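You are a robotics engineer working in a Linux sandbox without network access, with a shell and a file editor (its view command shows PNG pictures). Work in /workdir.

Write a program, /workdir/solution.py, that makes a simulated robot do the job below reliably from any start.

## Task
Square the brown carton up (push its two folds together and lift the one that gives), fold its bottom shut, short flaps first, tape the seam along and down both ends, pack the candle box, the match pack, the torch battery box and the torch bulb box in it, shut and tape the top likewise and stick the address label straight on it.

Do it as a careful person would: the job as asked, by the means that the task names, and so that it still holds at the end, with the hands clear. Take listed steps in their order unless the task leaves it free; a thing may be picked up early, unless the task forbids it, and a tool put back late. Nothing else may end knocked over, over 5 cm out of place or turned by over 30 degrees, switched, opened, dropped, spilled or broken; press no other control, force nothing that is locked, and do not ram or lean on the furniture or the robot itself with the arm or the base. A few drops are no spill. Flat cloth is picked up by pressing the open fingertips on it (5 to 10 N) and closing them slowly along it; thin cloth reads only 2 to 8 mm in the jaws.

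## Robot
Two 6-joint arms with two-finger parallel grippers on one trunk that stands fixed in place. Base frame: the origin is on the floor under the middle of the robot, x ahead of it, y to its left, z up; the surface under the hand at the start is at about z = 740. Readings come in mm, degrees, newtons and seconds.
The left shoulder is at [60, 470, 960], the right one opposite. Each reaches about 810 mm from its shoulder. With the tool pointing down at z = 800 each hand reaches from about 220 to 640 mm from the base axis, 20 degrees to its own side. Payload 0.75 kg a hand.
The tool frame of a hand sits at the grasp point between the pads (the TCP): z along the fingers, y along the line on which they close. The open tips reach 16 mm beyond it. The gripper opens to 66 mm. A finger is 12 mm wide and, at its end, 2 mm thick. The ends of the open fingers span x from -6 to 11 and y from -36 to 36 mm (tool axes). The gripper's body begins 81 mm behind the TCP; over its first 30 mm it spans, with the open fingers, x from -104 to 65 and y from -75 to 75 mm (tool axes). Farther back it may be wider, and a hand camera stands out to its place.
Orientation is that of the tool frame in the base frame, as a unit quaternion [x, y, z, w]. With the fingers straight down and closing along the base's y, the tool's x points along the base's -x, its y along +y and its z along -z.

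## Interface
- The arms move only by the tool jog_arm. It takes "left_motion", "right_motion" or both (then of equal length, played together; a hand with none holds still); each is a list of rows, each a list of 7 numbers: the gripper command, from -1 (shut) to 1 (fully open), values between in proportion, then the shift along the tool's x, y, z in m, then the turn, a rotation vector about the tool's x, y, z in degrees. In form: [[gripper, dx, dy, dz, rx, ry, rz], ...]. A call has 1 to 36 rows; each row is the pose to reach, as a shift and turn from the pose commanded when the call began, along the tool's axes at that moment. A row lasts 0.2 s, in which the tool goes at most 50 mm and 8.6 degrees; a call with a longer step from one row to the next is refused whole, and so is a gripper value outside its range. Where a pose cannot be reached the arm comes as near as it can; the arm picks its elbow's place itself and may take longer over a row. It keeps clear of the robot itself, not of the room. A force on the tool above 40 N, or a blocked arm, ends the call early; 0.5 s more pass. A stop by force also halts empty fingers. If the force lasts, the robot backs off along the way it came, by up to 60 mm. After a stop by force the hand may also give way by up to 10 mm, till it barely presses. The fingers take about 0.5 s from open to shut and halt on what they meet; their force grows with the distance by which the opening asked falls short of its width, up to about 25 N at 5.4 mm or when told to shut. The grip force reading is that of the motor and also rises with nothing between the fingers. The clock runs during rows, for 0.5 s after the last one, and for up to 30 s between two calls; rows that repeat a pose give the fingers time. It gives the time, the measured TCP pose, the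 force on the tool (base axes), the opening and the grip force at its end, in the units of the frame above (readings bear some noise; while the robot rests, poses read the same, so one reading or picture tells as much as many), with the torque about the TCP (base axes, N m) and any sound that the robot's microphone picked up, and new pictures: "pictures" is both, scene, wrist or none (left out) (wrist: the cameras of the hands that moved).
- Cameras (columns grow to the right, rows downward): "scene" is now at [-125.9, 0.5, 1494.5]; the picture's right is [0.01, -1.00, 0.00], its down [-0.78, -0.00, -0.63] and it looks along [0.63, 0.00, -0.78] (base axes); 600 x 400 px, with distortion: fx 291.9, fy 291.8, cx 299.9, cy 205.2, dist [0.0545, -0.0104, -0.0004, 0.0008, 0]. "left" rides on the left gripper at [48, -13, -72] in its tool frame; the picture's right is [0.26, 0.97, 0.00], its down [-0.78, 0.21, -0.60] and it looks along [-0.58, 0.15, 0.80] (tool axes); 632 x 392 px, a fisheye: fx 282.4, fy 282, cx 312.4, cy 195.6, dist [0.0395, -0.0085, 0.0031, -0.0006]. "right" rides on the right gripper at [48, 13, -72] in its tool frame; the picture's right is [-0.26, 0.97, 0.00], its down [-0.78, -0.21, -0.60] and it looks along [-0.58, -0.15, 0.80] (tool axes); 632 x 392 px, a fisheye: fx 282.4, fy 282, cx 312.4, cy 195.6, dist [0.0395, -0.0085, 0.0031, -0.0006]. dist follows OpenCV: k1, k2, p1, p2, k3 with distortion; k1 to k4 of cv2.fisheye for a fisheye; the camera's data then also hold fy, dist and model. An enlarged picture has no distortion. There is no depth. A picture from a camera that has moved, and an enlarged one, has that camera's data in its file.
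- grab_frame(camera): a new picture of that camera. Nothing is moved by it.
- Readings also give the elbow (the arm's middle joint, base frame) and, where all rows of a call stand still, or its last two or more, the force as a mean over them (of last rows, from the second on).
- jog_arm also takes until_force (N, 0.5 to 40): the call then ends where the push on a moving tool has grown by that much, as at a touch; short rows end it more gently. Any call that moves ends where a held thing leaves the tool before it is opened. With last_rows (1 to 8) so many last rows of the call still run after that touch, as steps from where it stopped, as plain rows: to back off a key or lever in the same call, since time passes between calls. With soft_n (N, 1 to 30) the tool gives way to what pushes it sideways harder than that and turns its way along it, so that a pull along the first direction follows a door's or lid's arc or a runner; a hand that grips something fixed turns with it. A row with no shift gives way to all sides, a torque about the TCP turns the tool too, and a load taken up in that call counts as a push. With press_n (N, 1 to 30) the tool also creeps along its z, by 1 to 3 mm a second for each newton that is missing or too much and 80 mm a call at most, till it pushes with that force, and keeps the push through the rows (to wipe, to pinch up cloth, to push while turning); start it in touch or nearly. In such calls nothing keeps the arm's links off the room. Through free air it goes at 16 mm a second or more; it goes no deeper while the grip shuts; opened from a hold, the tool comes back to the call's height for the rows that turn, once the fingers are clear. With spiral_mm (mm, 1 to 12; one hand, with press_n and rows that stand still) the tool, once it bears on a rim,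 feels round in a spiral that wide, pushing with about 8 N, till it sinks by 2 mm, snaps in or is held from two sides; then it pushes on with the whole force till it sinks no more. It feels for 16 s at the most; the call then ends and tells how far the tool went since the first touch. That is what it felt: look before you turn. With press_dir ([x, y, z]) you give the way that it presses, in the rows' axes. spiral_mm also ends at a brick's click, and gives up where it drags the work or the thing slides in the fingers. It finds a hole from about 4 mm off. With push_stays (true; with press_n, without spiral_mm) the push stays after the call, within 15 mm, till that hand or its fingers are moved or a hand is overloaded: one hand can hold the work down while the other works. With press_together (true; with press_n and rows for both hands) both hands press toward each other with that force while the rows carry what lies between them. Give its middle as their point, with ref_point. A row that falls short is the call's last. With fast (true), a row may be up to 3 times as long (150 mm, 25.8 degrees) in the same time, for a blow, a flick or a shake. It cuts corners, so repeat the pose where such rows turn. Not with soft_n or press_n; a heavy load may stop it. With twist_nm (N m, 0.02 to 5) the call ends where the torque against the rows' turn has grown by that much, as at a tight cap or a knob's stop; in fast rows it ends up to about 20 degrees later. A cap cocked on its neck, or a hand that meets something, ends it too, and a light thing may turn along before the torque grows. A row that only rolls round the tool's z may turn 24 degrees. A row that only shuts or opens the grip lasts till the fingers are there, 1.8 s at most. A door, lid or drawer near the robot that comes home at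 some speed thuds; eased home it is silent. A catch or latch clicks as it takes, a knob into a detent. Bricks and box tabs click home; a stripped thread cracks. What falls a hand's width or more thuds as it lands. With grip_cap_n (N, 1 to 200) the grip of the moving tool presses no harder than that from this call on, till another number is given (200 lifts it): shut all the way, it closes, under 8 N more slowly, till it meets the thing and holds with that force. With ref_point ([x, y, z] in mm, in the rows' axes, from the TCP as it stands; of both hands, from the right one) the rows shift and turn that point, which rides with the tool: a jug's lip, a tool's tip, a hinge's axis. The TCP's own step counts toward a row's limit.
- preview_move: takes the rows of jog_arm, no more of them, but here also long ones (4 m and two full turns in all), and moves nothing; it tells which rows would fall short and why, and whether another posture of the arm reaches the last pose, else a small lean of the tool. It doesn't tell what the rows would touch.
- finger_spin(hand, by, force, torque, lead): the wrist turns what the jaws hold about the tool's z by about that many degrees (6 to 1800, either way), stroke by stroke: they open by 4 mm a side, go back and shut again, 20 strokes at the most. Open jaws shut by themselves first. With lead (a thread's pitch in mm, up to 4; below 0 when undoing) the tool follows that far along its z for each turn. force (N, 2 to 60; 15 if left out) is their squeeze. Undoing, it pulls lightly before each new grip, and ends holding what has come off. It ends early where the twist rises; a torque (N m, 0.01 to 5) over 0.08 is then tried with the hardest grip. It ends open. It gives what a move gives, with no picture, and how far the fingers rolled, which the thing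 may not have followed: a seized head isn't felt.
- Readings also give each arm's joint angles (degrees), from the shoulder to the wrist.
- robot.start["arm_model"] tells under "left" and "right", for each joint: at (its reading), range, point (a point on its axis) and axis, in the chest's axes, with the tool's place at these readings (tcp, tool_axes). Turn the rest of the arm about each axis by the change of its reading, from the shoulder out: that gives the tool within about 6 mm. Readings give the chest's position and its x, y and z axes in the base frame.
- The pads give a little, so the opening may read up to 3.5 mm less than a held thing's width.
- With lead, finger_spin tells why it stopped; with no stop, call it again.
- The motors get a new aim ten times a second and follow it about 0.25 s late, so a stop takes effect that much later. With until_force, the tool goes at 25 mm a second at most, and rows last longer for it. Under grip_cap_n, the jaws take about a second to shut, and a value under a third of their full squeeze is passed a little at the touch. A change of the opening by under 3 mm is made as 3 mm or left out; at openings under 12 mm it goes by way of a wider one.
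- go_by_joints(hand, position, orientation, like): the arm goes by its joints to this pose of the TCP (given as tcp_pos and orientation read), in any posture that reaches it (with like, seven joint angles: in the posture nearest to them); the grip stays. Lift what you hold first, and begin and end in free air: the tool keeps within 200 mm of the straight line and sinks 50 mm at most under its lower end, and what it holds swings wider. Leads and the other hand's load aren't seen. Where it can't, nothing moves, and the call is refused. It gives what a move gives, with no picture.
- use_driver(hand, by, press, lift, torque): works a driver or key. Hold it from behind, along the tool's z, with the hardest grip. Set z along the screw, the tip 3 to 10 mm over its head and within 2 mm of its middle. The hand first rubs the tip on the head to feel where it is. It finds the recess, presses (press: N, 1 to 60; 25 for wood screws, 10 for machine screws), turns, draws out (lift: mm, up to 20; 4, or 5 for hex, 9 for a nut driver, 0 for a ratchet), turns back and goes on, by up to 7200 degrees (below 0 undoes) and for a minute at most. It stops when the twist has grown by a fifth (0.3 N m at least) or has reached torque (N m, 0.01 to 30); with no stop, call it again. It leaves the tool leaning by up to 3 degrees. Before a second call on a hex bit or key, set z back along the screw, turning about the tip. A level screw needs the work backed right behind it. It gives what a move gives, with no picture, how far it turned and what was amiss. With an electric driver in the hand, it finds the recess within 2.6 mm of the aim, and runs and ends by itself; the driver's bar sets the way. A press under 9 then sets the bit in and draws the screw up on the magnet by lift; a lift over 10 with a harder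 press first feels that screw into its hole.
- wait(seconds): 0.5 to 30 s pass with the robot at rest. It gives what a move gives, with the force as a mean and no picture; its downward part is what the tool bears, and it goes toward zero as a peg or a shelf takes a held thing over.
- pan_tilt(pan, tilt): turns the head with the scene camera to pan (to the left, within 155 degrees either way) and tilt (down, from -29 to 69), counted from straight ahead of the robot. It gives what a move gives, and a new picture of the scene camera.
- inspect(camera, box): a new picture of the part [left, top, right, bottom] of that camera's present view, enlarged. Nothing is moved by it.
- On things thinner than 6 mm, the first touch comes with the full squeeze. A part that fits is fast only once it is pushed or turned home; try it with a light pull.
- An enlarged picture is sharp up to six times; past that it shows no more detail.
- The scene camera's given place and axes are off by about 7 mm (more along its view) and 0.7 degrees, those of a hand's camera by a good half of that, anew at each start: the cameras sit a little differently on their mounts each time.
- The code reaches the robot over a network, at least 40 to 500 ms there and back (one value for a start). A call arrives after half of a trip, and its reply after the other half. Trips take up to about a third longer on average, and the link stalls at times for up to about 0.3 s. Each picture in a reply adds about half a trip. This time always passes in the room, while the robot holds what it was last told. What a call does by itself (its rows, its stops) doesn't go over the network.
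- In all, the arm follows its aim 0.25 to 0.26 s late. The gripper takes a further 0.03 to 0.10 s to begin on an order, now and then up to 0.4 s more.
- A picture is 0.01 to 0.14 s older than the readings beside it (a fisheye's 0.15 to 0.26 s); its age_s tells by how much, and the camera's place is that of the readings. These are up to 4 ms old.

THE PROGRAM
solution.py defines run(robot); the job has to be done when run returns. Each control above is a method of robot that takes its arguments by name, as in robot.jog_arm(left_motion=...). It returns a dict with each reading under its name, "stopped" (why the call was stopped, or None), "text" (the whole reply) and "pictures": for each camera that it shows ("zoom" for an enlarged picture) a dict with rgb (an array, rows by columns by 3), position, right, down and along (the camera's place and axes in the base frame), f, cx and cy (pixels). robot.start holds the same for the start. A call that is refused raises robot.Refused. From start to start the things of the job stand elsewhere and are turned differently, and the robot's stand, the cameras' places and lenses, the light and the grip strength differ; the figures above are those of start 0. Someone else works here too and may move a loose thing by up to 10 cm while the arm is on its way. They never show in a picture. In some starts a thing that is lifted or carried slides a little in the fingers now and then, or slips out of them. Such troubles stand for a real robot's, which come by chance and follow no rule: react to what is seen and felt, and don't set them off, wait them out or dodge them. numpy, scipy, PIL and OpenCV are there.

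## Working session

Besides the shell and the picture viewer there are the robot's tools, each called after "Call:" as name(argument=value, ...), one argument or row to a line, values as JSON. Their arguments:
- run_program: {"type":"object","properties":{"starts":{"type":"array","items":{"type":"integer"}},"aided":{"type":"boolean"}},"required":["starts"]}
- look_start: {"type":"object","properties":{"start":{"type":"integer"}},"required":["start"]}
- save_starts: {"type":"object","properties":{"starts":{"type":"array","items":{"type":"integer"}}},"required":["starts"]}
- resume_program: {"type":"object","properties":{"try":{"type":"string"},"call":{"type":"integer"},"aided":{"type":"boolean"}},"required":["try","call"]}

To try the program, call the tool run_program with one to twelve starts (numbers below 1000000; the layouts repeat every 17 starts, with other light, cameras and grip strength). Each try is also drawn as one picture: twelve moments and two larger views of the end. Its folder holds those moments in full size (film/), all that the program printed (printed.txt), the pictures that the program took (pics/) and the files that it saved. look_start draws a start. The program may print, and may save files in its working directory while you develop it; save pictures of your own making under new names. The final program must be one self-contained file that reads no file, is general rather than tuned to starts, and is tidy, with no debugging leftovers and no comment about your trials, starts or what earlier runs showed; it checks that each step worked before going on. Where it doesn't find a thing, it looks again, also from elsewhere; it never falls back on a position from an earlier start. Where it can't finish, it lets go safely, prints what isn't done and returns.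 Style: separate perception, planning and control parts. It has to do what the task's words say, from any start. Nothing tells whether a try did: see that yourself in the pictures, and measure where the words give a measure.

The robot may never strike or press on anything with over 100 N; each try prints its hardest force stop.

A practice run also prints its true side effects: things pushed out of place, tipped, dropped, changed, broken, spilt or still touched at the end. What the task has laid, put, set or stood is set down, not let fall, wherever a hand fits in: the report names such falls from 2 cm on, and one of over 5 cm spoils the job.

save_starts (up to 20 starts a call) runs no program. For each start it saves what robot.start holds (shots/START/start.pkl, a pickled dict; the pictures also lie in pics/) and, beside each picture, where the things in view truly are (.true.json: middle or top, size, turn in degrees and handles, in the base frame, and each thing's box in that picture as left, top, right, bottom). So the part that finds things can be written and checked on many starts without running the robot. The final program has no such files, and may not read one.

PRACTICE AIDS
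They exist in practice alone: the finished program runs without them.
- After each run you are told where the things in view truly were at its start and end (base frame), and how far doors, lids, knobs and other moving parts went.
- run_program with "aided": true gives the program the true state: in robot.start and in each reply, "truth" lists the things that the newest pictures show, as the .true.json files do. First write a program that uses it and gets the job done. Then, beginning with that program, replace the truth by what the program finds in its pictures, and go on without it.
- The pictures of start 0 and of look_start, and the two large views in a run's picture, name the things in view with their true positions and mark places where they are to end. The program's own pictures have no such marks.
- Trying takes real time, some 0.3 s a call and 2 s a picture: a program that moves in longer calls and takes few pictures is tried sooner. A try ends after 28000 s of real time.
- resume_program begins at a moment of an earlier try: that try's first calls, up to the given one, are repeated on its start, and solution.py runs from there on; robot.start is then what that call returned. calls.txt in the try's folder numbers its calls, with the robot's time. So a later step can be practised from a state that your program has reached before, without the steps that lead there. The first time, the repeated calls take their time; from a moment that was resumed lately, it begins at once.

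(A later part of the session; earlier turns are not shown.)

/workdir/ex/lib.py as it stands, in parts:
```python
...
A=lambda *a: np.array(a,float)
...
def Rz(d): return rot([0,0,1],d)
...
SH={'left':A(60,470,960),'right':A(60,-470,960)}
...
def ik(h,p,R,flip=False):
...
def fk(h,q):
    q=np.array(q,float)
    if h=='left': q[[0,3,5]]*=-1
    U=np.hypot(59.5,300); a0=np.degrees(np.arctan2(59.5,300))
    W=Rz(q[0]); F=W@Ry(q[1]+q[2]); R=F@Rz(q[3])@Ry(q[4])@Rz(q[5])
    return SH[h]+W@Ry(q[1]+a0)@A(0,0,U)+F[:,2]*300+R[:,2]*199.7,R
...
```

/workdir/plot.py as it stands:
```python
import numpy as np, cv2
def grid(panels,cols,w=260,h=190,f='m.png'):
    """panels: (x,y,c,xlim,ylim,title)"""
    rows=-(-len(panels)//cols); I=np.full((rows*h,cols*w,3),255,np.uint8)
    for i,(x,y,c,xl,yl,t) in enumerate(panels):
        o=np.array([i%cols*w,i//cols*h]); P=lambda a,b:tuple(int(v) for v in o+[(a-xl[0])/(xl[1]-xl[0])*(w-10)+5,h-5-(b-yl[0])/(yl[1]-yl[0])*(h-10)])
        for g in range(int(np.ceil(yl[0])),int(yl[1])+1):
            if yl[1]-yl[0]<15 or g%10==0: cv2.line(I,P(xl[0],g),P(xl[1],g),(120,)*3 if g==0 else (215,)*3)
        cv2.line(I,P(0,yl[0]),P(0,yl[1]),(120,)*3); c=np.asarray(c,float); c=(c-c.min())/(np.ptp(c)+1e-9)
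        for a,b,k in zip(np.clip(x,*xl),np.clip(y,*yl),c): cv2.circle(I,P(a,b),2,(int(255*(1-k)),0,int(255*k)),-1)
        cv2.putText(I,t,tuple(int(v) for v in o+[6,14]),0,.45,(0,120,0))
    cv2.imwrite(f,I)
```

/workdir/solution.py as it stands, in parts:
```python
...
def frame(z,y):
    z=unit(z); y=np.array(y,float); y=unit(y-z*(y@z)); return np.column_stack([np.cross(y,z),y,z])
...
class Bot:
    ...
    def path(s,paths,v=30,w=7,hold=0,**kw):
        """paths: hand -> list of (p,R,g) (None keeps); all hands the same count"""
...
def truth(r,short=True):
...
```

View /workdir/m.png

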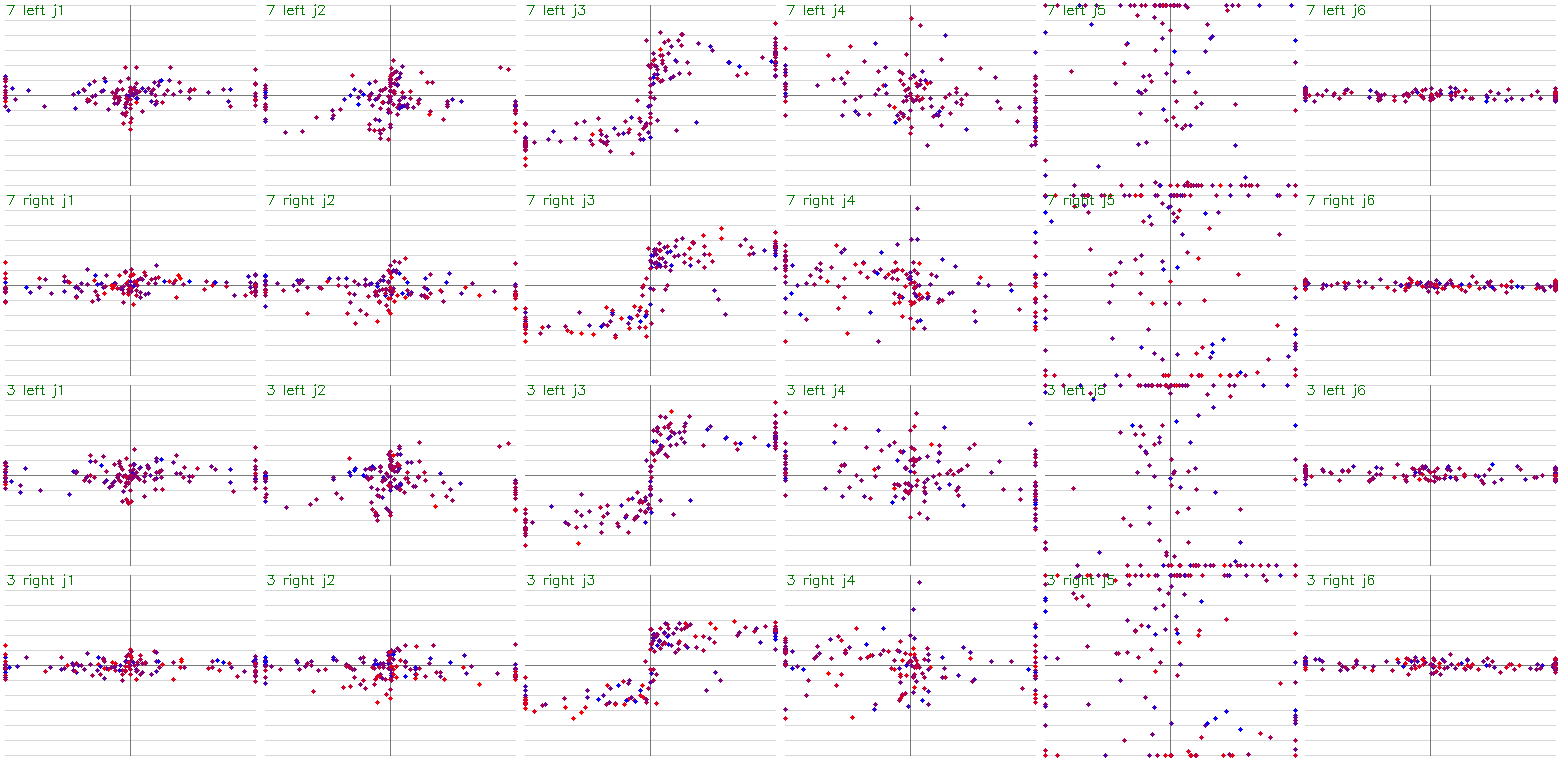

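```bash
cd /workdir; cat > t6.py <<'E'
exec(open('ex/lib.py').read())
from plot import grid
from scipy.optimize import least_squares
def near(h,P,q):
    c=[ik(h,*P,f) for f in (0,1)]; c=[q+(x-q+180)%360-180 for x in c]; return min(c,key=lambda x:abs(x-q).sum())
def grav(h,q):
    p,R=fk(h,q); w=p-199.7*R[:,2]; d=Rz(q[0]*(-1 if h=='left' else 1))[:,0]; e=305.9*np.sin(np.radians(q[1]+11.2))
    wr=(w-SH[h])@d; c=wr+90*R[:,2]@d
    g3=(0.7*(wr-e)/2+1.0*(c-e))/400; g2=(0.8*e*.7+0.7*(wr+e)/2+1.0*c)/1000
    return A(0,g2,g3,0,0,0)
PP=[]
for s in (7,3):
  log=pickle.load(open('runs/052_start%d/log.pkl'%s,'rb'))
  for h in ('left','right'):
    L=[];prev=None
    for l in log:
        l=l[h]
        if np.linalg.norm(l['cmd'][0]-l['read'][0])<1e-6: break
        q=near(h,l['read'],l['q'])
        if prev is not None and abs(q[4])>15: L.append((l['cmd'],q,q-prev,grav(h,q)))
        prev=q
    M=np.array([x[2] for x in L]); G=np.array([x[3] for x in L]); S=np.sign(M); W=(abs(M)>0.5)&(abs(M)<25)
    c0=A(370,0 if h=='left' else -400,1015)
    def D(x):
        T=Rot.from_rotvec(x[3:6],degrees=True).as_matrix()
        return np.array([near(h,(c0+x[:3]+T@(c[0]-c0),T@c[1]),q)-q for c,q,_,_ in L])
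    def res(x):
        f=x[6:12]+G*A(0,x[12],x[13],0,0,0); return ((D(x)-S*f-G*A(0,x[14],x[15],0,0,0))*W)
    r=least_squares(lambda x:res(x).ravel(),np.zeros(16),loss='soft_l1',f_scale=.15,diff_step=None,x_scale=1); x=r.x
    print(s,h,'T0',x[:6].round(2).tolist(),'f0',x[6:12].round(2).tolist(),'f1',x[12:14].round(2).tolist(),'sag',x[14:].round(2).tolist(),'rms',np.sqrt((res(x)**2).sum(0)/W.sum(0)).round(2).tolist(),G.mean(0).round(2).tolist()[1:3])
    d=D(x)
    for j in range(6): PP.append((M[:,j],d[:,j],G[:,1],(-8,8),(-2.2,2.2),"%d %s j%d"%(s,h,j+1)))
grid(PP,6,h=150)
E
python3 t6.py
```

```text
7 left T0 [0.25, -0.39, 10.1, -0.87, -0.74, -0.0] f0 [0.17, 0.13, -1.51, 0.19, 0.18, 0.17] f1 [0.85, 1.87] sag [-1.14, -0.54] rms [0.15, 0.21, 0.25, 0.34, 0.21, 0.36] [0.56, 1.05]
7 right T0 [0.59, 0.74, 4.34, 0.47, -0.66, -0.02] f0 [0.19, 0.26, 0.22, 0.17, 0.17, 0.14] f1 [0.78, 0.24] sag [-1.23, -0.48] rms [0.23, 0.3, 0.29, 0.27, 0.24, 0.39] [0.33, 1.03]
3 left T0 [-0.05, -0.4, 10.07, -0.94, -0.55, -0.05] f0 [0.12, 0.25, 0.03, 0.27, 0.31, 0.2] f1 [0.73, 0.45] sag [-1.29, -0.5] rms [0.19, 0.23, 0.3, 0.3, 0.26, 0.3] [0.56, 1.05]
3 right T0 [0.47, 0.61, 4.29, 0.39, -0.71, -0.04] f0 [0.16, 0.33, 0.4, 0.12, 0.18, 0.2] f1 [0.39, 0.01] sag [-1.26, -0.44] rms [0.27, 0.22, 0.26, 0.31, 0.26, 0.4] [0.33, 1.03]
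```

View /workdir/m.png

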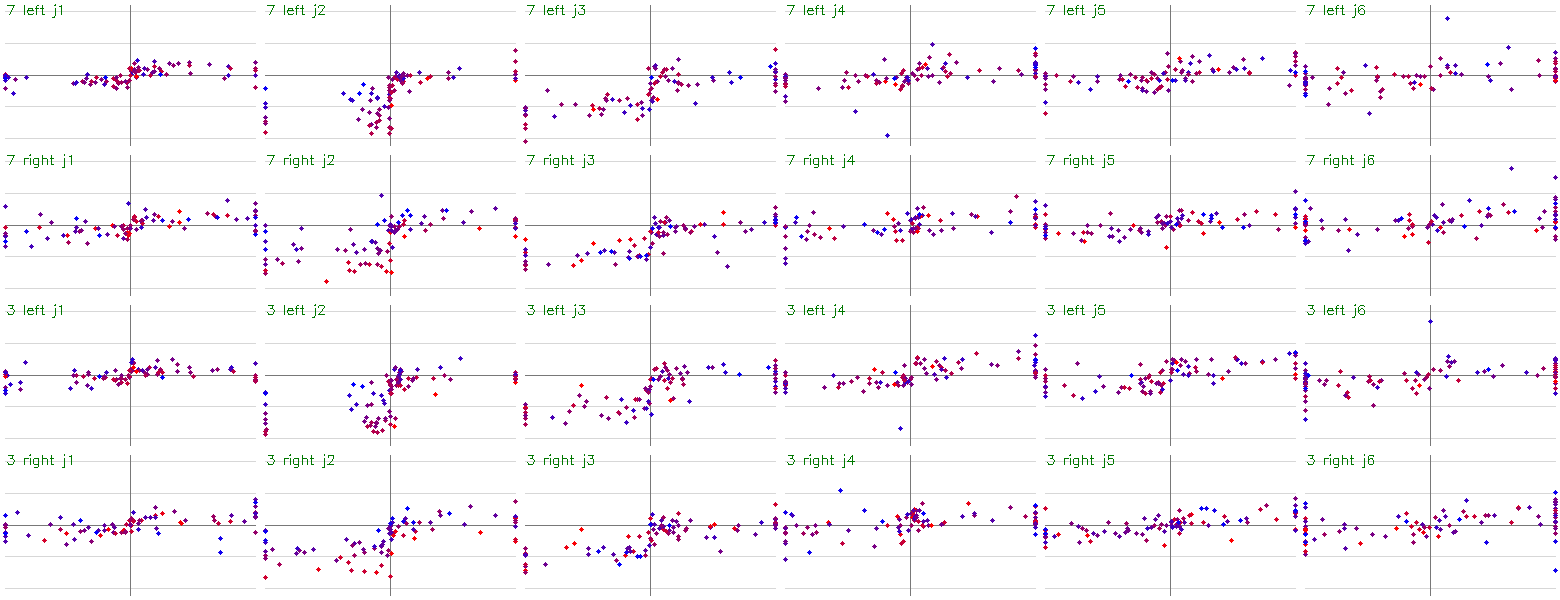

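```bash
cd /workdir
mkdir -p src dev; head -5 runs/046*/calls.txt; tail -3 runs/046*/calls.txt; wc -l runs/046*/calls.txt
cat > src/00_base.py <<'E'
"""Squares a flat carton up, tapes its bottom, packs four boxes, tapes its top and labels it.

Lengths are in mm and angles in degrees, in the robot's base frame.
Parts: geometry, arm model, control, perception, planning, the steps of the job.
"""
import cv2
import numpy as np
from scipy.optimize import least_squares
from scipy.spatial.transform import Rotation


class Failed(Exception):
    """A step did not work."""


# ------------------------------------------------------------------ geometry

def vec(*values):
    return np.array(values, float)


X, Y, Z = np.eye(3)


def unit(v):
    return np.asarray(v, float) / np.linalg.norm(v)


def rot(axis, angle):
    return cv2.Rodrigues(unit(axis) * np.radians(angle))[0]


def rotvec(R):
    return Rotation.from_matrix(R).as_rotvec(degrees=True)


def sin(angle):
    return np.sin(np.radians(angle))


def cos(angle):
    return np.cos(np.radians(angle))


def wrap(angle, period=360):
    return (angle + period / 2) % period - period / 2


def heading(azimuth):
    return vec(cos(azimuth), sin(azimuth), 0)


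def azimuth(v):
    return np.degrees(np.arctan2(v[1], v[0]))


def tilt(towards, lean, roll=0):
    """Tool axes: fingers down, then leaning to point towards an azimuth; at roll 0 the jaws are level."""
    return rot(Z, towards) @ rot(Y, -lean) @ np.diag([-1., 1, -1]) @ rot(Z, roll)


def by_tip(point, R, offset=(2.5, 0, 16)):
    """Tool pose that puts the fingertips (or another point of the tool) at a point."""
    return point - R @ offset, R


def shifted(pose, shift):
    return (pose[0] + shift,) + tuple(pose[1:])


def turned(pose, pivot, R):
    return pivot + R @ (pose[0] - pivot), R @ pose[1]

E
cat > src/10_arm.py <<'E'

# ----------------------------------------------------------------- arm model

SHOULDER = {'left': vec(60, 470, 960), 'right': vec(60, -470, 960)}
MIRROR = {'left': vec(-1, 1, 1, -1, 1, -1), 'right': np.ones(6)}
UPPER_ARM, FOREARM, HAND, CRANK = 305.85, 300., 199.7, 11.22
LOWEST = vec(-175, -104, 20, -175, -105, -175)
HIGHEST = vec(175, 70, 178, 175, 126, 175)


def forward(side, q):
    """Tool pose at these joint angles."""
    q = q * MIRROR[side]
    waist = rot(Z, q[0])
    forearm = waist @ rot(Y, q[1] + q[2])
    R = forearm @ rot(Z, q[3]) @ rot(Y, q[4]) @ rot(Z, q[5])
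    elbow = SHOULDER[side] + waist @ rot(Y, q[1] + CRANK) @ Z * UPPER_ARM
    return elbow + forearm[:, 2] * FOREARM + R[:, 2] * HAND, R


def postures(side, pose):
    """Joint angles of the two wrist postures that give a pose; a pose too far off is taken at full stretch."""
    d = pose[0] - HAND * pose[1][:, 2] - SHOULDER[side]
    c = (d @ d - UPPER_ARM ** 2 - FOREARM ** 2) / (2 * UPPER_ARM * FOREARM)
    bend = np.degrees(np.arccos(np.clip(c, -1, 1)))
    lift = np.degrees(np.arctan2(np.hypot(d[0], d[1]), d[2])
                      - np.arctan2(FOREARM * sin(bend), UPPER_ARM + FOREARM * cos(bend)))
    W = (rot(Z, azimuth(d)) @ rot(Y, lift + bend)).T @ pose[1]
    q = vec(azimuth(d), lift - CRANK, bend + CRANK, azimuth(W[:, 2]),
            np.degrees(np.arccos(np.clip(W[2, 2], -1, 1))), azimuth([-W[2, 0], W[2, 1]]))
    flipped = q * (1, 1, 1, 1, -1, 1) + (0, 0, 0, 180, 0, 180)
    return [wrap(x) * MIRROR[side] for x in (q, flipped)]


def inverse(side, pose, near):
    """Joint angles for a pose that follow on from the given ones."""
    return min((near + wrap(q - near) for q in postures(side, pose)), key=lambda q: abs(q - near).sum())


def margin(q):
    """How far the joints are from their ends."""
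    return min((q - LOWEST).min(), (HIGHEST - q).min())


def trailing(q, sliding):
    """How far the joints trail their command, from friction (sliding: -1 to 1 a joint) and gravity."""
    elbow = UPPER_ARM * sin(q[1] + CRANK)
    load = (2.26 * elbow + 1.35 * FOREARM * sin(q[1] + q[2])
            + 90 * (sin(q[1] + q[2]) * cos(q[4]) + cos(q[1] + q[2]) * sin(q[4]) * cos(q[3]))) / 1000
    friction = vec(.17, .25 + .7 * abs(load), .45, .18, .2, .17)
    return sliding * friction + vec(0, -1.23 * load, -.5, 0, 0, 0)

E
cat > src/20_control.py <<'E'

# ------------------------------------------------------------------- control

ROWS_PER_CALL, ROW_MM, ROW_DEGREES = 36, 48, 8.3


def blend(a, b, share):
    """The pose a share of the way from a to b."""
    turn = Rotation.from_rotvec(rotvec(a[1].T @ b[1]) * share, degrees=True).as_matrix()
    return a[0] + (b[0] - a[0]) * share, a[1] @ turn


def steps_between(a, b, mm, degrees):
    return max(1, int(np.ceil(max(np.linalg.norm(b[0] - a[0]) / mm,
                                  np.linalg.norm(rotvec(a[1].T @ b[1])) / degrees) - 1e-6)))


class Arm:
    """One arm: where it is (pose), where it is meant to be (goal) and what it was last told (order)."""

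    def __init__(self, side, reply):
        self.side = side
        self.read(reply)
        self.sliding, self.trim = np.zeros(6), np.zeros(6)
        self.goal = self.pose
        self.order = forward(side, self.q + trailing(self.q, self.sliding))
        self.grip = 1. if self.width > 60 else -1.

    def read(self, reply):
        get = lambda name: np.array(reply[f'{self.side}_{name}'], float)
        self.pose = get('tcp_pos'), Rotation.from_quat(get('orientation')).as_matrix()
        self.q = inverse(self.side, self.pose, np.delete(get('joint angles'), 2))
        self.force, self.width = get('force'), float(get('width'))

    def point(self, offset=(2.5, 0, 16)):
        """Where the fingertips, or another point of the tool, are read to be."""
        return self.pose[0] + self.pose[1] @ offset

    def error(self):
        return self.pose[0] - self.goal[0]

    def orders(self, poses):
        """Commands that make the joints, which trail them, pass through these poses."""
        q, result = inverse(self.side, self.goal, self.q), []
        for pose in poses:
            before, q = q, inverse(self.side, pose, q)
            self.sliding = np.clip(self.sliding + (q - before) / .15, -1, 1)
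            led = q + trailing(q, self.sliding) + self.trim
            led[2] = max(led[2], LOWEST[2] - 2)
            result.append(forward(self.side, led))
        return result

    def learn(self):
        """After a move through free air: takes what is left of the error into the trim."""
        miss = inverse(self.side, self.goal, self.q) - self.q
        if abs(self.q[4]) < 15:
            miss[[3, 5]] = 0
        self.trim = np.clip(self.trim + .6 * miss, -1.5, 1.5)

    def rest(self):
        """The robot has made the measured pose its command."""
        self.goal = self.order = self.pose
        self.sliding = np.zeros(6)

    def swing(self, pose, flip=False, start=None, count=12):
        """Poses along a straight line to a pose, with the wrist joints turning evenly."""
        q0 = self.q if start is None else start
        q1, p0 = postures(self.side, pose)[flip], forward(self.side, q0)[0]
        return [(p0 + (pose[0] - p0) * k, forward(self.side, q0 + (q1 - q0) * k)[1])
                for k in np.linspace(0, 1, count + 1)[1:]]


class Control:
    """Moves both arms along paths. A waypoint is (position, axes) or (position, axes, grip)."""

    def __init__(self, robot):
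        self.robot = robot
        self.left, self.right = Arm('left', robot.start), Arm('right', robot.start)

    def call(self, name, **arguments):
        reply = getattr(self.robot, name)(**arguments)
        self.left.read(reply)
        self.right.read(reply)
        return reply

    def send(self, rows, **options):
        """Sends commanded poses, {arm: [(position, axes, grip)]}; returns why they were cut short, or None."""
        count = len(next(iter(rows.values())))
        for first in range(0, count, ROWS_PER_CALL):
            motions = {}
            for arm, poses in rows.items():
                p0, R0 = arm.order
                motions[arm.side + '_motion'] = [
                    [float(x) for x in (grip, *(R0.T @ (p - p0) / 1000), *rotvec(R0.T @ R))]
                    for p, R, grip in poses[first:first + ROWS_PER_CALL]]
            reply = self.call('jog_arm', **motions, pictures='none', **options)
            for arm, poses in rows.items():
                *arm.order, arm.grip = poses[first:first + ROWS_PER_CALL][-1]
            cut = reply['stopped'] or ('out of reach' if 'short by' in reply['text'] else None)
            if cut or 'press_n' in options:
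                for arm in rows:
                    arm.rest()
            if cut:
                return cut
        return None

    @staticmethod
    def sample(paths, starts, mm, degrees):
        """Divides paths of equally many waypoints into steps that the arms take together."""
        result, now = {arm: [] for arm in paths}, {arm: (*starts[arm], arm.grip) for arm in paths}
        for waypoints in zip(*paths.values()):
            count = max(steps_between(now[arm], to, mm, degrees) for arm, to in zip(paths, waypoints))
            for arm, to in zip(paths, waypoints):
                grip = to[2] if len(to) > 2 else now[arm][2]
                result[arm] += [(*blend(now[arm], to, (k + 1) / count), grip) for k in range(count)]
                now[arm] = (to[0], to[1], grip)
        return result

    def move(self, paths, speed=25, turn=6, free=True, pause=0, **options):
        """Follows {arm: waypoints} at so many mm and degrees a row. In free air (free) the arms' trim
        is learnt; otherwise it is kept, and a goal inside a thing presses on it like a spring."""
        if free:
            for arm in paths:
                arm.goal = arm.pose
        wanted = self.sample(paths, {arm: arm.goal for arm in paths}, speed, turn)
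        orders = {arm: [(*order, step[2]) for order, step in zip(arm.orders(steps), steps)]
                  for arm, steps in wanted.items()}
        rows = self.sample(orders, {arm: arm.order for arm in paths}, ROW_MM, ROW_DEGREES)
        for arm, steps in wanted.items():
            arm.goal = steps[-1][:2]
        cut = self.send({arm: poses + poses[-1:] * pause for arm, poses in rows.items()}, **options)
        if free and not cut:
            for arm in paths:
                arm.learn()
        return cut

    def reach(self, paths, within=2.5, **options):
        """Moves through free air and corrects until the arms are read to be at the last waypoints."""
        for attempt in range(4):
            cut = self.move(paths, **options)
            paths = {arm: path[-1:] for arm, path in paths.items()}
            miss = max(np.linalg.norm(arm.pose[0] - path[0][0]) for arm, path in paths.items())
            if cut or miss < within or (attempt == 0 and miss > 35):
                break
        if miss > within + 12:
            raise Failed(f'an arm stayed {miss:.0f} mm off its place ({cut})')

    def shift(self, arm, by, **options):
        return self.move({arm: [shifted(arm.goal, by)]}, **options)

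    def grip(self, arm, value, rows=3, **options):
        return self.send({arm: [(*arm.order, value)] * rows}, **options)

    def press(self, arm, direction, force, rows=10, **options):
        """Lets the robot creep along a direction until it pushes with this force."""
        way = [float(x) for x in arm.order[1].T @ unit(direction)]
        return self.send({arm: [(*arm.order, arm.grip)] * rows}, press_n=force, press_dir=way, **options)

    def creep(self, arm, direction, limit, offset=(2.5, 0, 16), step=3, stall=4.5):
        """Steps along a direction until a point of the tool lags its goal; returns whether it did."""
        lag, before = 0, arm.point(offset) @ direction
        for _ in range(int((limit + stall) / step) + 1):
            if self.shift(arm, direction * step, free=False):
                return True
            now = arm.point(offset) @ direction
            lag, before = max(0, lag + .87 * step - (now - before)), now
            if lag > stall:
                return True
        return False

E
cat > dev/common.py <<'E'

# ---- development aids
import pickle, base64
np.set_printoptions(precision=1, suppress=True, linewidth=200)
def ii(v): return '(' + ','.join('%d' % round(x) for x in v) + ')'
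class Counted:
    def __init__(s, robot, n): s.r = robot; s.n = n; s.start = robot.start; s.Refused = robot.Refused; s.truth = {}; s.note(robot.start)
    def note(s, r):
        s.reply = r
        if r.get('truth'): s.truth = {t['name'].replace('brown carton ', ''): t for t in r['truth']}
    def __getattr__(s, name):
        def f(**k):
            r = getattr(s.r, name)(**k); s.note(r)
            if name not in ('inspect', 'grab_frame', 'preview_move'): s.n += 1
            if r.get('stopped') or 'short by' in r['text']: log('  !#%d' % s.n, str(r.get('stopped'))[:110], [l[:140] for l in r['text'].split('\n') if 'short by' in l])
            if r.get('sound'): log('  SOUND #%d' % s.n, r['sound'])
            if 'pan_tilt' == name: s.scene = r['pictures']['scene']
            return r
        return f
LOG = open('log.txt', 'w')
def log(*a, **k): print(*a, **k, file=LOG, flush=True)
def begin(robot, make):
    global RB
    if STATE is None:
        RB = Counted(robot, CALL0); return make(RB)
    n, job = pickle.loads(base64.b64decode(STATE)); RB = Counted(robot, n)
    return restore(job)
def restore(d):
    if isinstance(d, tuple) and len(d) == 3 and d[0] == 'OBJ':
        if d[2] is None: return MADE[d[1][1]]
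        o = object.__new__(globals()[d[1][0]]); MADE[d[1][1]] = o; o.__dict__.update({k: restore(v) for k, v in d[2].items()}); return o
    if isinstance(d, str) and d == 'ROBOT': return RB
    if isinstance(d, dict): return {k: restore(v) for k, v in d.items()}
    if isinstance(d, list): return [restore(v) for v in d]
    return d
MADE = {}
def flat(o, seen):
    if isinstance(o, Counted): return 'ROBOT'
    if type(o).__name__ in globals() and hasattr(o, '__dict__') and not callable(o):
        key = (type(o).__name__, id(o))
        if key in seen: return ('OBJ', key, None)
        seen.add(key); return ('OBJ', key, {k: flat(v, seen) for k, v in o.__dict__.items()})
    if isinstance(o, dict): return {k: flat(v, seen) for k, v in o.items()}
    if isinstance(o, list): return [flat(v, seen) for v in o]
    return o
def mark(tag, job):
    pickle.dump((RB.n, flat(job, set())), open('state_%s.pkl' % tag, 'wb')); log('== %s @%d' % (tag, RB.n))
def tline():
    o = []
    for n, t in sorted(RB.truth.items()):
        if 'moves' in t:
            if t['now'] != 0: o.append('%s=%d' % (''.join(x[0] for x in n.split()), t['now']))
        elif n == 'brown carton' or 'gun' in n: o.append('%s %s y%d t%s' % (n.split()[-1], ii(t['centre']), t.get('yaw'), t.get('tilt')))
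    return '; '.join(o)
def peek(p, half=55, tag=''):
    c = RB.scene; d = np.array(p, float) - c['position']
    u = c['cx'] + c['f'] * (d @ c['right']) / (d @ c['along']); v = c['cy'] + c['f'] * (d @ c['down']) / (d @ c['along'])
    u = min(max(u, half * 1.5), 600 - half * 1.5); v = min(max(v, half), 400 - half)
    RB.inspect(camera='scene', box=[int(x) for x in (u - half * 1.5, v - half, u + half * 1.5, v + half)]); log('   [%s]' % tag, tline())
def arms(tag, *a):
    log('#%d %s' % (RB.n, tag), ' | '.join('%s p%s e%s F%s w%.1f' % (x.side[0], ii(x.pose[0]), ii(x.error()), ii(x.force), x.width) for x in a))
def guarded(f):
    def run(robot):
        try: f(robot)
        except Exception:
            import traceback; log(traceback.format_exc()[-700:])
    return run
E
cat > b.sh <<'E'
#!/bin/bash
# b.sh NAME [CALL0 | RUN TAG]
cd /workdir; cat src/*.py dev/common.py > solution.py
if [ -n "$3" ]; then python3 - "$2" "$3" >> solution.py <<'P'
import sys,glob,base64,pickle
f=glob.glob('runs/%s*/state_%s.pkl'%(sys.argv[1],sys.argv[2]))[0]; d=open(f,'rb').read()
print('STATE=%r'%base64.b64encode(d)); print(f.split('/')[1],pickle.loads(d)[0],file=sys.stderr)
P
else echo "STATE=None; CALL0=${2:-0}" >> solution.py; fi
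cat dev/$1.py >> solution.py; python3 -m py_compile solution.py
E
chmod +x b.sh
cat > v.sh <<'E'
#!/bin/bash
# v.sh COLS SCALE K : log + montage of the last K pictures of the last run
cd /workdir; d=$(ls -d runs/* | tail -1); cut -c1-${W:-190} $d/log.txt | tail -${N:-60}
[ -n "$1" ] && python3 mont.py last $1 $2 $(ls $d/pics | grep png | sort -n | tail -$3 | cut -d_ -f1 | sed 's/^0*\(.\)/\1/' | uniq)
E
chmod +x v.sh; cat mont.py
python3 - <<'E'
import re
exec(open('src/00_base.py').read()+open('src/10_arm.py').read())
import pickle
for s in ('left','right'):
    L=pickle.load(open('runs/052_start7/log.pkl','rb'))
    for l in L[:3]:
        l=l[s]; q=inverse(s,l['read'],l['q']); print(np.round(q-l['q'],1),np.round(forward(s,q)[0]-l['read'][0],2),np.round(trailing(q,np.ones(6)),2))
E
```

```text
1 1.3 s pan_tilt
2 6.9 s jog_arm
3 10.1 s jog_arm
4 13.2 s jog_arm
5 16.1 s jog_arm
280 551.6 s jog_arm
281 552.0 s inspect
282 552.6 s inspect
282 runs/046_start7/calls.txt
import sys,glob,os
from PIL import Image, ImageDraw
# usage: mont.py run cols scale ids...   (ids: numbers, or 'all', 'zoom', 'film')
run=sorted(glob.glob('runs/%s*'%sys.argv[1]))[-1] if sys.argv[1]!='last' else sorted(glob.glob('runs/*'),key=lambda s:int(os.path.basename(s).split('_')[0]))[-1]
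cols=int(sys.argv[2]); sc=float(sys.argv[3]); fs=[]
for a in sys.argv[4:]:
    if a=='all': fs+=[f for f in sorted(glob.glob(run+'/pics/*.png')) if '/000_' not in f]
    elif a=='film': fs+=sorted(glob.glob(run+'/film/*.png'))
    elif a.isdigit(): fs+=sorted(glob.glob(run+'/pics/%03d_*.png'%int(a)))
    elif a.startswith('own:'): fs+=sorted(glob.glob(run+'/'+a[4:]))
    else: fs+=[f for f in sorted(glob.glob(run+'/pics/*%s*.png'%a)) if '/000_' not in f]
ims=[Image.open(f).convert('RGB') for f in fs]
ims=[i.resize((int(i.width*sc),int(i.height*sc)),Image.LANCZOS) for i in ims]
w=max(i.width for i in ims); rows=[ims[k:k+cols] for k in range(0,len(ims),cols)]
W=Image.new('RGB',(w*min(cols,len(ims)),sum(max(i.height for i in r) for r in rows))); y=0;k=0
for r in rows:
    for c,i in enumerate(r):
        ImageDraw.Draw(i).text((3,3),os.path.basename(fs[k])[:-4],fill=(255,255,0)); W.paste(i,(c*w,y)); k+=1
    y+=max(i.height for i in r)
W.save('m.png'); print(run,W.size,len(ims))
[ 0.  0. -0. -0. -0.  0.] [-0.  0.  0.] [ 0.17 -0.04 -0.05  0.18  0.2   0.17]
[-0.  -0.   0.   0.   0.   0.1] [-0. -0.  0.] [ 0.17 -0.03 -0.05  0.18  0.2   0.17]
[-0. -0.  0. -0.  0.  0.] [0. 0. 0.] [ 0.17 -0.02 -0.05  0.18  0.2   0.17]
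[ 0.  -0.1  0.  -0.1  0.   0.1] [ 0. -0.  0.] [ 0.17  0.06 -0.05  0.18  0.2   0.17]
[ 0.  -0.   0.  -0.1 -0.1  0.1] [-0. -0.  0.] [ 0.17  0.09 -0.05  0.18  0.2   0.17]
[-0.  -0.1  0.1 -0.  -0.1  0.1] [ 0.  0. -0.] [ 0.17  0.09 -0.05  0.18  0.2   0.17]
```

```bash
cd /workdir; sed -i "s/if name not in ('inspect', 'grab_frame', 'preview_move'): s.n += 1/s.n += 1/" dev/common.py
cat > src/45_tape.py <<'E'

ROLLER = 12.        # radius of the tape gun's roller
HALF_SEAM = 118.    # from the middle of the closed carton to the outside of an end wall


class Taping:
    """Runs the gun in the right hand up the far end wall, along the seam and down the near end wall.

    A station is (s, z, slope): the roller's place along the seam and above the top, and how far the
    gun leans, with its handle behind the roller (positive) or ahead of it."""

    def __init__(self, control, top, way, grasp):
        self.control, self.arm = control, control.right
        self.top, self.way, self.grasp = top, way, grasp
        self.offset = -grasp[1].T @ grasp[0]

    def pose(self, s, z, slope):
        nose = sin(slope) * self.way - cos(slope) * Z
        blade = -sin(slope) * Z - cos(slope) * self.way
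        G = np.column_stack([nose, blade, np.cross(nose, blade)])
        return self.top + s * self.way + z * Z + G @ self.grasp[0], G @ self.grasp[1]

    def place(self):
        d = self.arm.point(self.offset) - self.top
        return d @ self.way, d[2]

    def go(self, *stations, speed=4):
        cut = self.control.move({self.arm: [self.pose(*x) for x in stations]}, speed=speed, turn=2.5, free=False)
        s, z = self.place()
        log('   go', ii(stations[-1]), '-> %.1f %.1f y %.1f' % (s, z, (self.arm.point(self.offset) - self.top) @ np.cross(self.way, Z)), ii(self.arm.force))
        if cut:
            raise Failed(f'the tape gun was stopped: {cut}')
        return s, z

    def up_far_wall(self, slope=40, push=12):
        wall = -HALF_SEAM - ROLLER
        self.control.reach({self.arm: [self.pose(wall - 45, 0, slope), self.pose(wall - 30, -58, slope)]}, speed=12, turn=4)
        self.control.reach({self.arm: [self.pose(wall - 20, -58, slope)]}, speed=5)
        if not self.control.creep(self.arm, self.way, 40, self.offset):
            raise Failed('the roller did not meet the far wall')
        wall, z = self.place()
        for height in (-56, -42, -28, -14):
            s, z = self.go((wall + push, height, slope))
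            if s > wall + 9:
                raise Failed('the carton gave way to the roller')
        wall = s
        while s < wall + 6:
            height += 3
            s, z = self.go((s + push * (.7 if s > wall + 1.5 else .8), height, slope))
            if height > 30:
                raise Failed('the roller did not find the top edge')
        s, z = self.go((wall + 18, z - 1, slope), (wall + 30, z - 3, slope - 10))
        if s < wall + 16:
            raise Failed('the roller did not get over the top edge')
        self.wall, self.level = wall, z

    def along_top(self, end, slope, start_slope):
        start, z = self.place()
        count = int((end - start) / 20) + 1
        for k in np.arange(1, count + 1) / count:
            lean = start_slope + (slope - start_slope) * k
            _, z = self.go((start + (end - start) * k, z - (6 + abs(lean) / 13), lean))
            if abs(z - self.level) > 9:
                raise Failed('the roller left the top')
            self.level = z

    def down_near_wall(self, slope=-52, push=12):
        s, z = self.place()
        while z > self.level - 6:
            s, z = self.go((s + 5, self.level - 10, slope))
            if s > self.wall + 2 * (HALF_SEAM + ROLLER) + 25:
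                raise Failed('the roller did not find the near edge')
        self.go((s + 1, self.level - 15, slope))
        if not self.control.creep(self.arm, -self.way, 20, self.offset):
            raise Failed('the roller did not meet the near wall')
        wall, z = self.place()
        for depth in (16, 30, 44, 58, 72):
            s, z = self.go((wall - push, self.level - depth, slope))
            if s < wall - 12:
                raise Failed('the carton gave way to the roller')
        return s, z

E
cat > dev/a1.py <<'E'
@guarded
def run(robot):
    c=begin(robot,Control); L,R=c.left,c.right; R.grip=-1; L.grip=.5
    m=vec(357,-247,924); t=heading(141); e2=heading(51)
    c.call('pan_tilt',pan=-27,tilt=45)
    T=Taping(c,m,t,(vec(-180,32,-3),rot(X,0)@tilt(0,48,180)))
    L.rest(); c.press(L,-Z,16,push_stays=True); log(RB.reply['text'][-420:])
    for i in range(2): c.reach({R:[T.pose(-190,40,20)]}); arms('trim '+str(R.trim),R)
    T.up_far_wall(); peek(m-t*100,45); mark('over',[c,T])
    T.along_top(-25,0,30); peek(m)
    L.rest(); c.move({L:[shifted(L.pose,Z*50+t*20)]}); RL=tilt(-88,70); pl=by_tip(m+e2*40-t*5,RL)
    c.move({L:[p+(-1,) for p in L.swing(shifted(pl,vec(-5,130,50)))]})
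    T.along_top(98,-52,0); peek(m)
    c.reach({L:[shifted(pl,Z*45),shifted(pl,Z*20)]}); c.press(L,-Z,16,12,push_stays=True); arms('hold',L); peek(m); mark('held',[c,T])
    s,z=T.down_near_wall(); peek(m+t*100,45); mark('down',[c,T])
    for ds,al in ((-8,-44),(-4,-36),(0,-28)): T.go((s+ds,z,al)); peek(m+t*100,45)
    T.go((s+45,z,-35)); peek(m+t*100,45)
    L.rest(); c.move({L:[shifted(L.pose,Z*50),shifted(L.pose,vec(0,200,90))]})
    c.move({R:[T.pose(s+55,80,-30),T.pose(100,90,-10),T.pose(-120,90,0)]},speed=15,turn=4); peek(m+t*60,50); mark('end',[c,T])
E
./b.sh a1 250
```

```text
(no output)
```

Call:
resume_program(
  try="041_start7",
  call=250,
  aided=true,
)

```text
start 7: the program ran to its end; ended at 635 s after 98 calls; force stops 0; side effects: gp carton back bottom is still touched; gp gun is still touched; picture: runs/053_start7/film.png
truly, at the start (base frame, mm): brown carton middle [330.0, -265.0, 742.0], turned -90.0 degrees; candle box middle [289.0, 45.0, 758.0], turned -2.0 degrees; brown carton inside top [285.0, -265.0, 823.0], turned -90.0 degrees; match pack middle [525.0, -58.0, 755.0], turned 92.0 degrees; torch battery box middle [397.0, 58.0, 755.0], turned -83.0 degrees; torch bulb box middle [463.0, 220.0, 757.0], turned -5.0 degrees; address label middle [541.0, 89.0, 815.0], turned -95.0 degrees; brown carton left wall middle [330.0, -230.0, 748.0], turned to 2.0 degrees (shut 90.0, open 0.0); brown carton left top flap middle [417.0, -231.0, 748.0], turned to 0.0 degrees (shut 90.0, open 0.0); brown carton left bottom flap middle [243.0, -230.0, 748.0], turned to 0.0 degrees (shut 90.0, open 0.0); brown carton front top flap middle [421.0, -266.0, 742.0], turned to 0.0 degrees (shut 90.0, open 0.0); brown carton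 front bottom flap middle [238.0, -265.0, 742.0], turned to 0.0 degrees (shut 90.0, open 0.0); label feeder middle [566.0, 87.0, 777.0], turned -95.0 degrees; brown carton back wall middle [328.0, -425.0, 751.0], turned to 178.0 degrees (shut 90.0, open 0.0); brown carton back top flap middle [420.0, -426.0, 751.0], turned to 0.0 degrees (shut 90.0, open 0.0); brown carton back bottom flap middle [237.0, -425.0, 751.0], turned to 0.0 degrees (shut 90.0, open 0.0)
truly, at the end (base frame, mm): brown carton middle [306.0, -311.0, 871.0], turned -39.0 degrees; candle box middle [287.0, 50.0, 758.0], turned -1.0 degrees; brown carton inside top [357.0, -247.0, 916.0], turned -39.0 degrees; match pack middle [525.0, -58.0, 755.0], turned 92.0 degrees; torch battery box middle [397.0, 58.0, 755.0], turned -83.0 degrees; torch bulb box middle [463.0, 220.0, 757.0], turned -5.0 degrees; address label middle [541.0, 89.0, 815.0], turned -95.0 degrees; brown carton back bottom flap middle [378.0, -211.0, 922.0], turned to 90.3 degrees (shut 90.0, open 0.0); red tape gun middle [403.0, -287.0, 1023.0], turned -36.0 degrees; brown carton back wall middle [404.0, -180.0, 871.0], turned to 87.8 degrees (shut 90.0, open 0.0); brown carton left bottom flap middle [297.0, -196.0, 918.0], turned to 90.0 degrees (shut 90.0, open 0.0); brown carton front bottom flap middle [331.0, -279.0, 922.0], turned to 90.2 degrees (shut 90.0, open 0.0); brown carton right bottom flap middle [413.0, -294.0, 918.0], turned to 90.0 degrees (shut 90.0, open 0.0); brown carton left wall middle [264.0, -172.0, 871.0], turned to 92.2 degrees (shut 90.0, open 0.0); brown carton right wall middle [446.0, -319.0, 871.0], turned to 92.2 degrees (shut 90.0, open 0.0); brown carton left top flap middle [264.0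, -172.0, 784.0], turned to 0.7 degrees (shut 90.0, open 0.0)
truly, parts that move: brown carton left wall turns from 90 (shut) to 0 (open) degrees: 2 at the start, 2 to 92.3 on the way, 92.2 at the end; brown carton left top flap turns from 90 (shut) to 0 (open) degrees: 0 at the start, 0 to 0.7 on the way, 0.7 at the end; brown carton left bottom flap turns from 90 (shut) to 0 (open) degrees: 0 at the start, 0 to 90 on the way, 90 at the end; brown carton front top flap turns from 90 (shut) to 0 (open) degrees: 0 at the start, 0 to 1.6 on the way, 1.2 at the end; brown carton front bottom flap turns from 90 (shut) to 0 (open) degrees: 0 at the start, 0 to 90.3 on the way, 90.2 at the end; brown carton back wall turns from 90 (shut) to 0 (open) degrees: 178 at the start, 87.7 to 178 on the way, 87.8 at the end; brown carton back top flap turns from 90 (shut) to 0 (open) degrees: 0 at the start, -1.4 to 0 on the way, -0.2 at the end; brown carton back bottom flap turns from 90 (shut) to 0 (open) degrees: 0 at the start, 0 to 90.3 on the way, 90.3 at the end
```

```bash
cd /workdir; N=90 ./v.sh 4 0.65 8
```

```text
t_wrist_torque: [0.16, 0.08, 0.0]
right_width: 21.8
right_finger_force: 21.7
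right_joint angles: [-3.8, 5.8, 0.0, 77.0, 35.0, 73.8, -56.5]
right_elbow: [149.0, -476.0, 1252.9]
left joints allow a turn about the tool's z of: [200.0, -140.0]
chest position: [-0.0, -0.1, 959.8]
chest axes: [[1.0, 0.0, 0.0001], [0.0, 1.0, -0.0001], [-0.0001, 0.0001, 1.0]]
head pan, tilt: [-27.0, 45.0]
stops so far: 2, the hardest at 42 N
#255 trim [ 0.1 -1.5  1.5  0.2 -0.4 -0. ] r p(580,-422,1123) e(2,0,1) F(21,-4,2) w21.8
#256 trim [ 0.1 -1.5  1.5  0.1 -0.2  0. ] r p(579,-422,1122) e(1,0,0) F(21,-4,3) w21.8
   go (-119,-56,40) -> -129.5 -58.8 y -0.9 (19,-6,-6)
   go (-119,-42,40) -> -128.9 -45.9 y -0.9 (5,-2,-11)
   go (-119,-28,40) -> -128.5 -32.4 y -0.9 (5,-2,-10)
   go (-119,-14,40) -> -128.0 -18.0 y -1.1 (5,-2,-10)
   go (-118,-11,40) -> -127.8 -15.8 y -1.2 (5,-2,-10)
   go (-118,-8,40) -> -127.9 -13.1 y -1.1 (6,-2,-10)
   go (-118,-5,40) -> -128.1 -8.4 y -0.6 (4,-1,-10)
   go (-118,-2,40) -> -127.8 -3.8 y -0.5 (4,-2,-10)
   go (-118,1,40) -> -127.9 -3.3 y -0.5 (6,-2,-10)
   go (-118,4,40) -> -127.6 0.5 y -1.0 (5,-2,-10)
   go (-118,7,40) -> -125.1 7.5 y -0.0 (5,-1,-9)
   go (-117,10,40) -> -122.3 10.9 y 0.8 (6,-2,-7)
   go (-114,13,40) -> -118.9 14.8 y 0.4 (20,-5,-2)
   go (-98,12,30) -> -97.7 14.6 y 1.4 (15,-3,1)
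   [] bbf=90; bw=87; carton (305,-312,871) y-39 t90; fbf=90; ftf=1; lbf=90; ltf=0; lw=92; gun (519,-381,1034) y138 t92; rbf=90
== over @287
   go (-80,7,22) -> -77.4 12.4 y 3.0 (12,-2,3)
   go (-61,5,15) -> -60.2 11.5 y 1.9 (11,-1,4)
   go (-43,5,8) -> -43.1 11.8 y 2.7 (9,-1,7)
   go (-25,6,0) -> -26.7 11.8 y 0.7 (8,1,7)
   [] bbf=90; btf=0; bw=87; carton (305,-311,871) y-39 t90; fbf=90; lbf=90; ltf=0; lw=92; gun (411,-299,1077) y51 t92; rbf=90
   go (-9,5,-7) -> -13.0 11.3 y 1.9 (6,2,9)
   go (9,4,-15) -> 0.5 9.8 y 1.7 (4,3,6)
   go (27,2,-22) -> 15.6 6.5 y 1.2 (3,1,9)
   go (45,-2,-30) -> 30.1 1.4 y -2.6 (2,-1,4)
   go (62,-7,-37) -> 48.6 -4.7 y -1.6 (1,-6,-1)
   go (80,-14,-45) -> 63.3 -10.1 y 0.4 (0,-8,0)
   go (98,-20,-52) -> 79.9 -12.8 y 0.9 (3,-7,1)
   [] bbf=90; bw=87; carton (306,-310,871) y-39 t90; fbf=90; lbf=90; ltf=0; lw=92; gun (225,-140,1046) y-39 t89; rbf=90; rw=92
#307 hold l p(385,-205,944) e(0,0,0) F(6,-7,15) w0.0
   [] bbf=90; bw=87; carton (306,-311,871) y-39 t90; fbf=90; lbf=90; ltf=0; lw=92; gun (225,-140,1046) y-39 t89; rbf=90; rw=92
== held @308
   go (86,-23,-52) -> 73.1 -13.4 y 2.3 (-2,10,4)
   go (78,-23,-52) -> 66.4 -13.4 y 2.4 (-3,10,4)
   go (71,-23,-52) -> 57.9 -13.3 y 2.3 (-2,9,3)
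   go (63,-23,-52) -> 50.6 -13.4 y 2.6 (-3,9,3)
   go (56,-23,-52) -> 43.5 -13.4 y 2.8 (-3,8,4)
   go (49,-23,-52) -> 35.5 -13.2 y 3.1 (-2,10,5)
   go (40,-23,-52) -> 27.4 -14.0 y 2.5 (-2,9,4)
   go (32,-23,-52) -> 20.2 -13.7 y 1.9 (-2,8,3)
   go (25,-23,-52) -> 12.8 -13.5 y 2.5 (-3,8,4)
   go (18,-23,-52) -> 6.5 -13.7 y 2.9 (-2,9,6)
   go (11,-23,-52) -> -0.6 -13.9 y 3.4 (-1,10,4)
   go (4,-23,-52) -> -7.5 -13.9 y 2.3 (-2,9,4)
   go (-2,-23,-52) -> -13.6 -13.9 y 1.9 (0,9,3)
   go (-9,-23,-52) -> -20.5 -13.9 y 2.1 (-1,8,4)
   go (-15,-23,-52) -> -27.7 -13.5 y 3.0 (-1,8,5)
   go (-23,-23,-52) -> -33.9 -14.1 y 3.0 (0,8,4)
   go (-29,-23,-52) -> -40.3 -13.8 y 3.3 (-1,8,4)
   go (-35,-23,-52) -> -46.4 -13.7 y 2.0 (0,8,3)
   go (-41,-23,-52) -> -52.6 -13.9 y 1.8 (-1,8,4)
   go (-48,-23,-52) -> -58.4 -13.8 y 2.9 (0,7,4)
   go (-53,-23,-52) -> -64.7 -13.7 y 2.5 (0,7,4)
   go (-60,-23,-52) -> -70.0 -14.1 y 1.9 (1,8,4)
   go (-65,-23,-52) -> -74.9 -13.5 y 1.7 (0,8,4)
   go (-70,-23,-52) -> -79.5 -14.0 y 1.2 (1,7,5)
   go (-75,-23,-52) -> -83.8 -13.9 y 2.2 (0,8,5)
   go (-79,-23,-52) -> -87.9 -13.7 y 1.8 (1,8,3)
   go (-83,-23,-52) -> -91.8 -13.7 y 2.3 (2,6,3)
   go (-87,-23,-52) -> -95.2 -13.8 y 0.7 (1,9,4)
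   go (-90,-23,-52) -> -104.9 -16.5 y -4.4 (3,5,0)
   go (-100,-23,-52) -> -111.2 -24.7 y -5.8 (4,6,-3)
   go (-110,-28,-52) -> -116.8 -32.3 y -4.7 (2,2,0)
Traceback (most recent call last):
  File "solution.py", line 441, in run
    try: f(robot)
         ~^^^^^^^
  File "solution.py", line 460, in run
    s,z=T.down_near_wall(); peek(m+t*100,45); mark('down',[c,T])
        ~~~~~~~~~~~~~~~~^^
  File "solution.py", line 370, in down_near_wall
    raise Failed('the roller did not meet the near wall')
<run_path>.Failed: the roller did not meet the near wall

runs/053_start7 (1560, 517) 6
```

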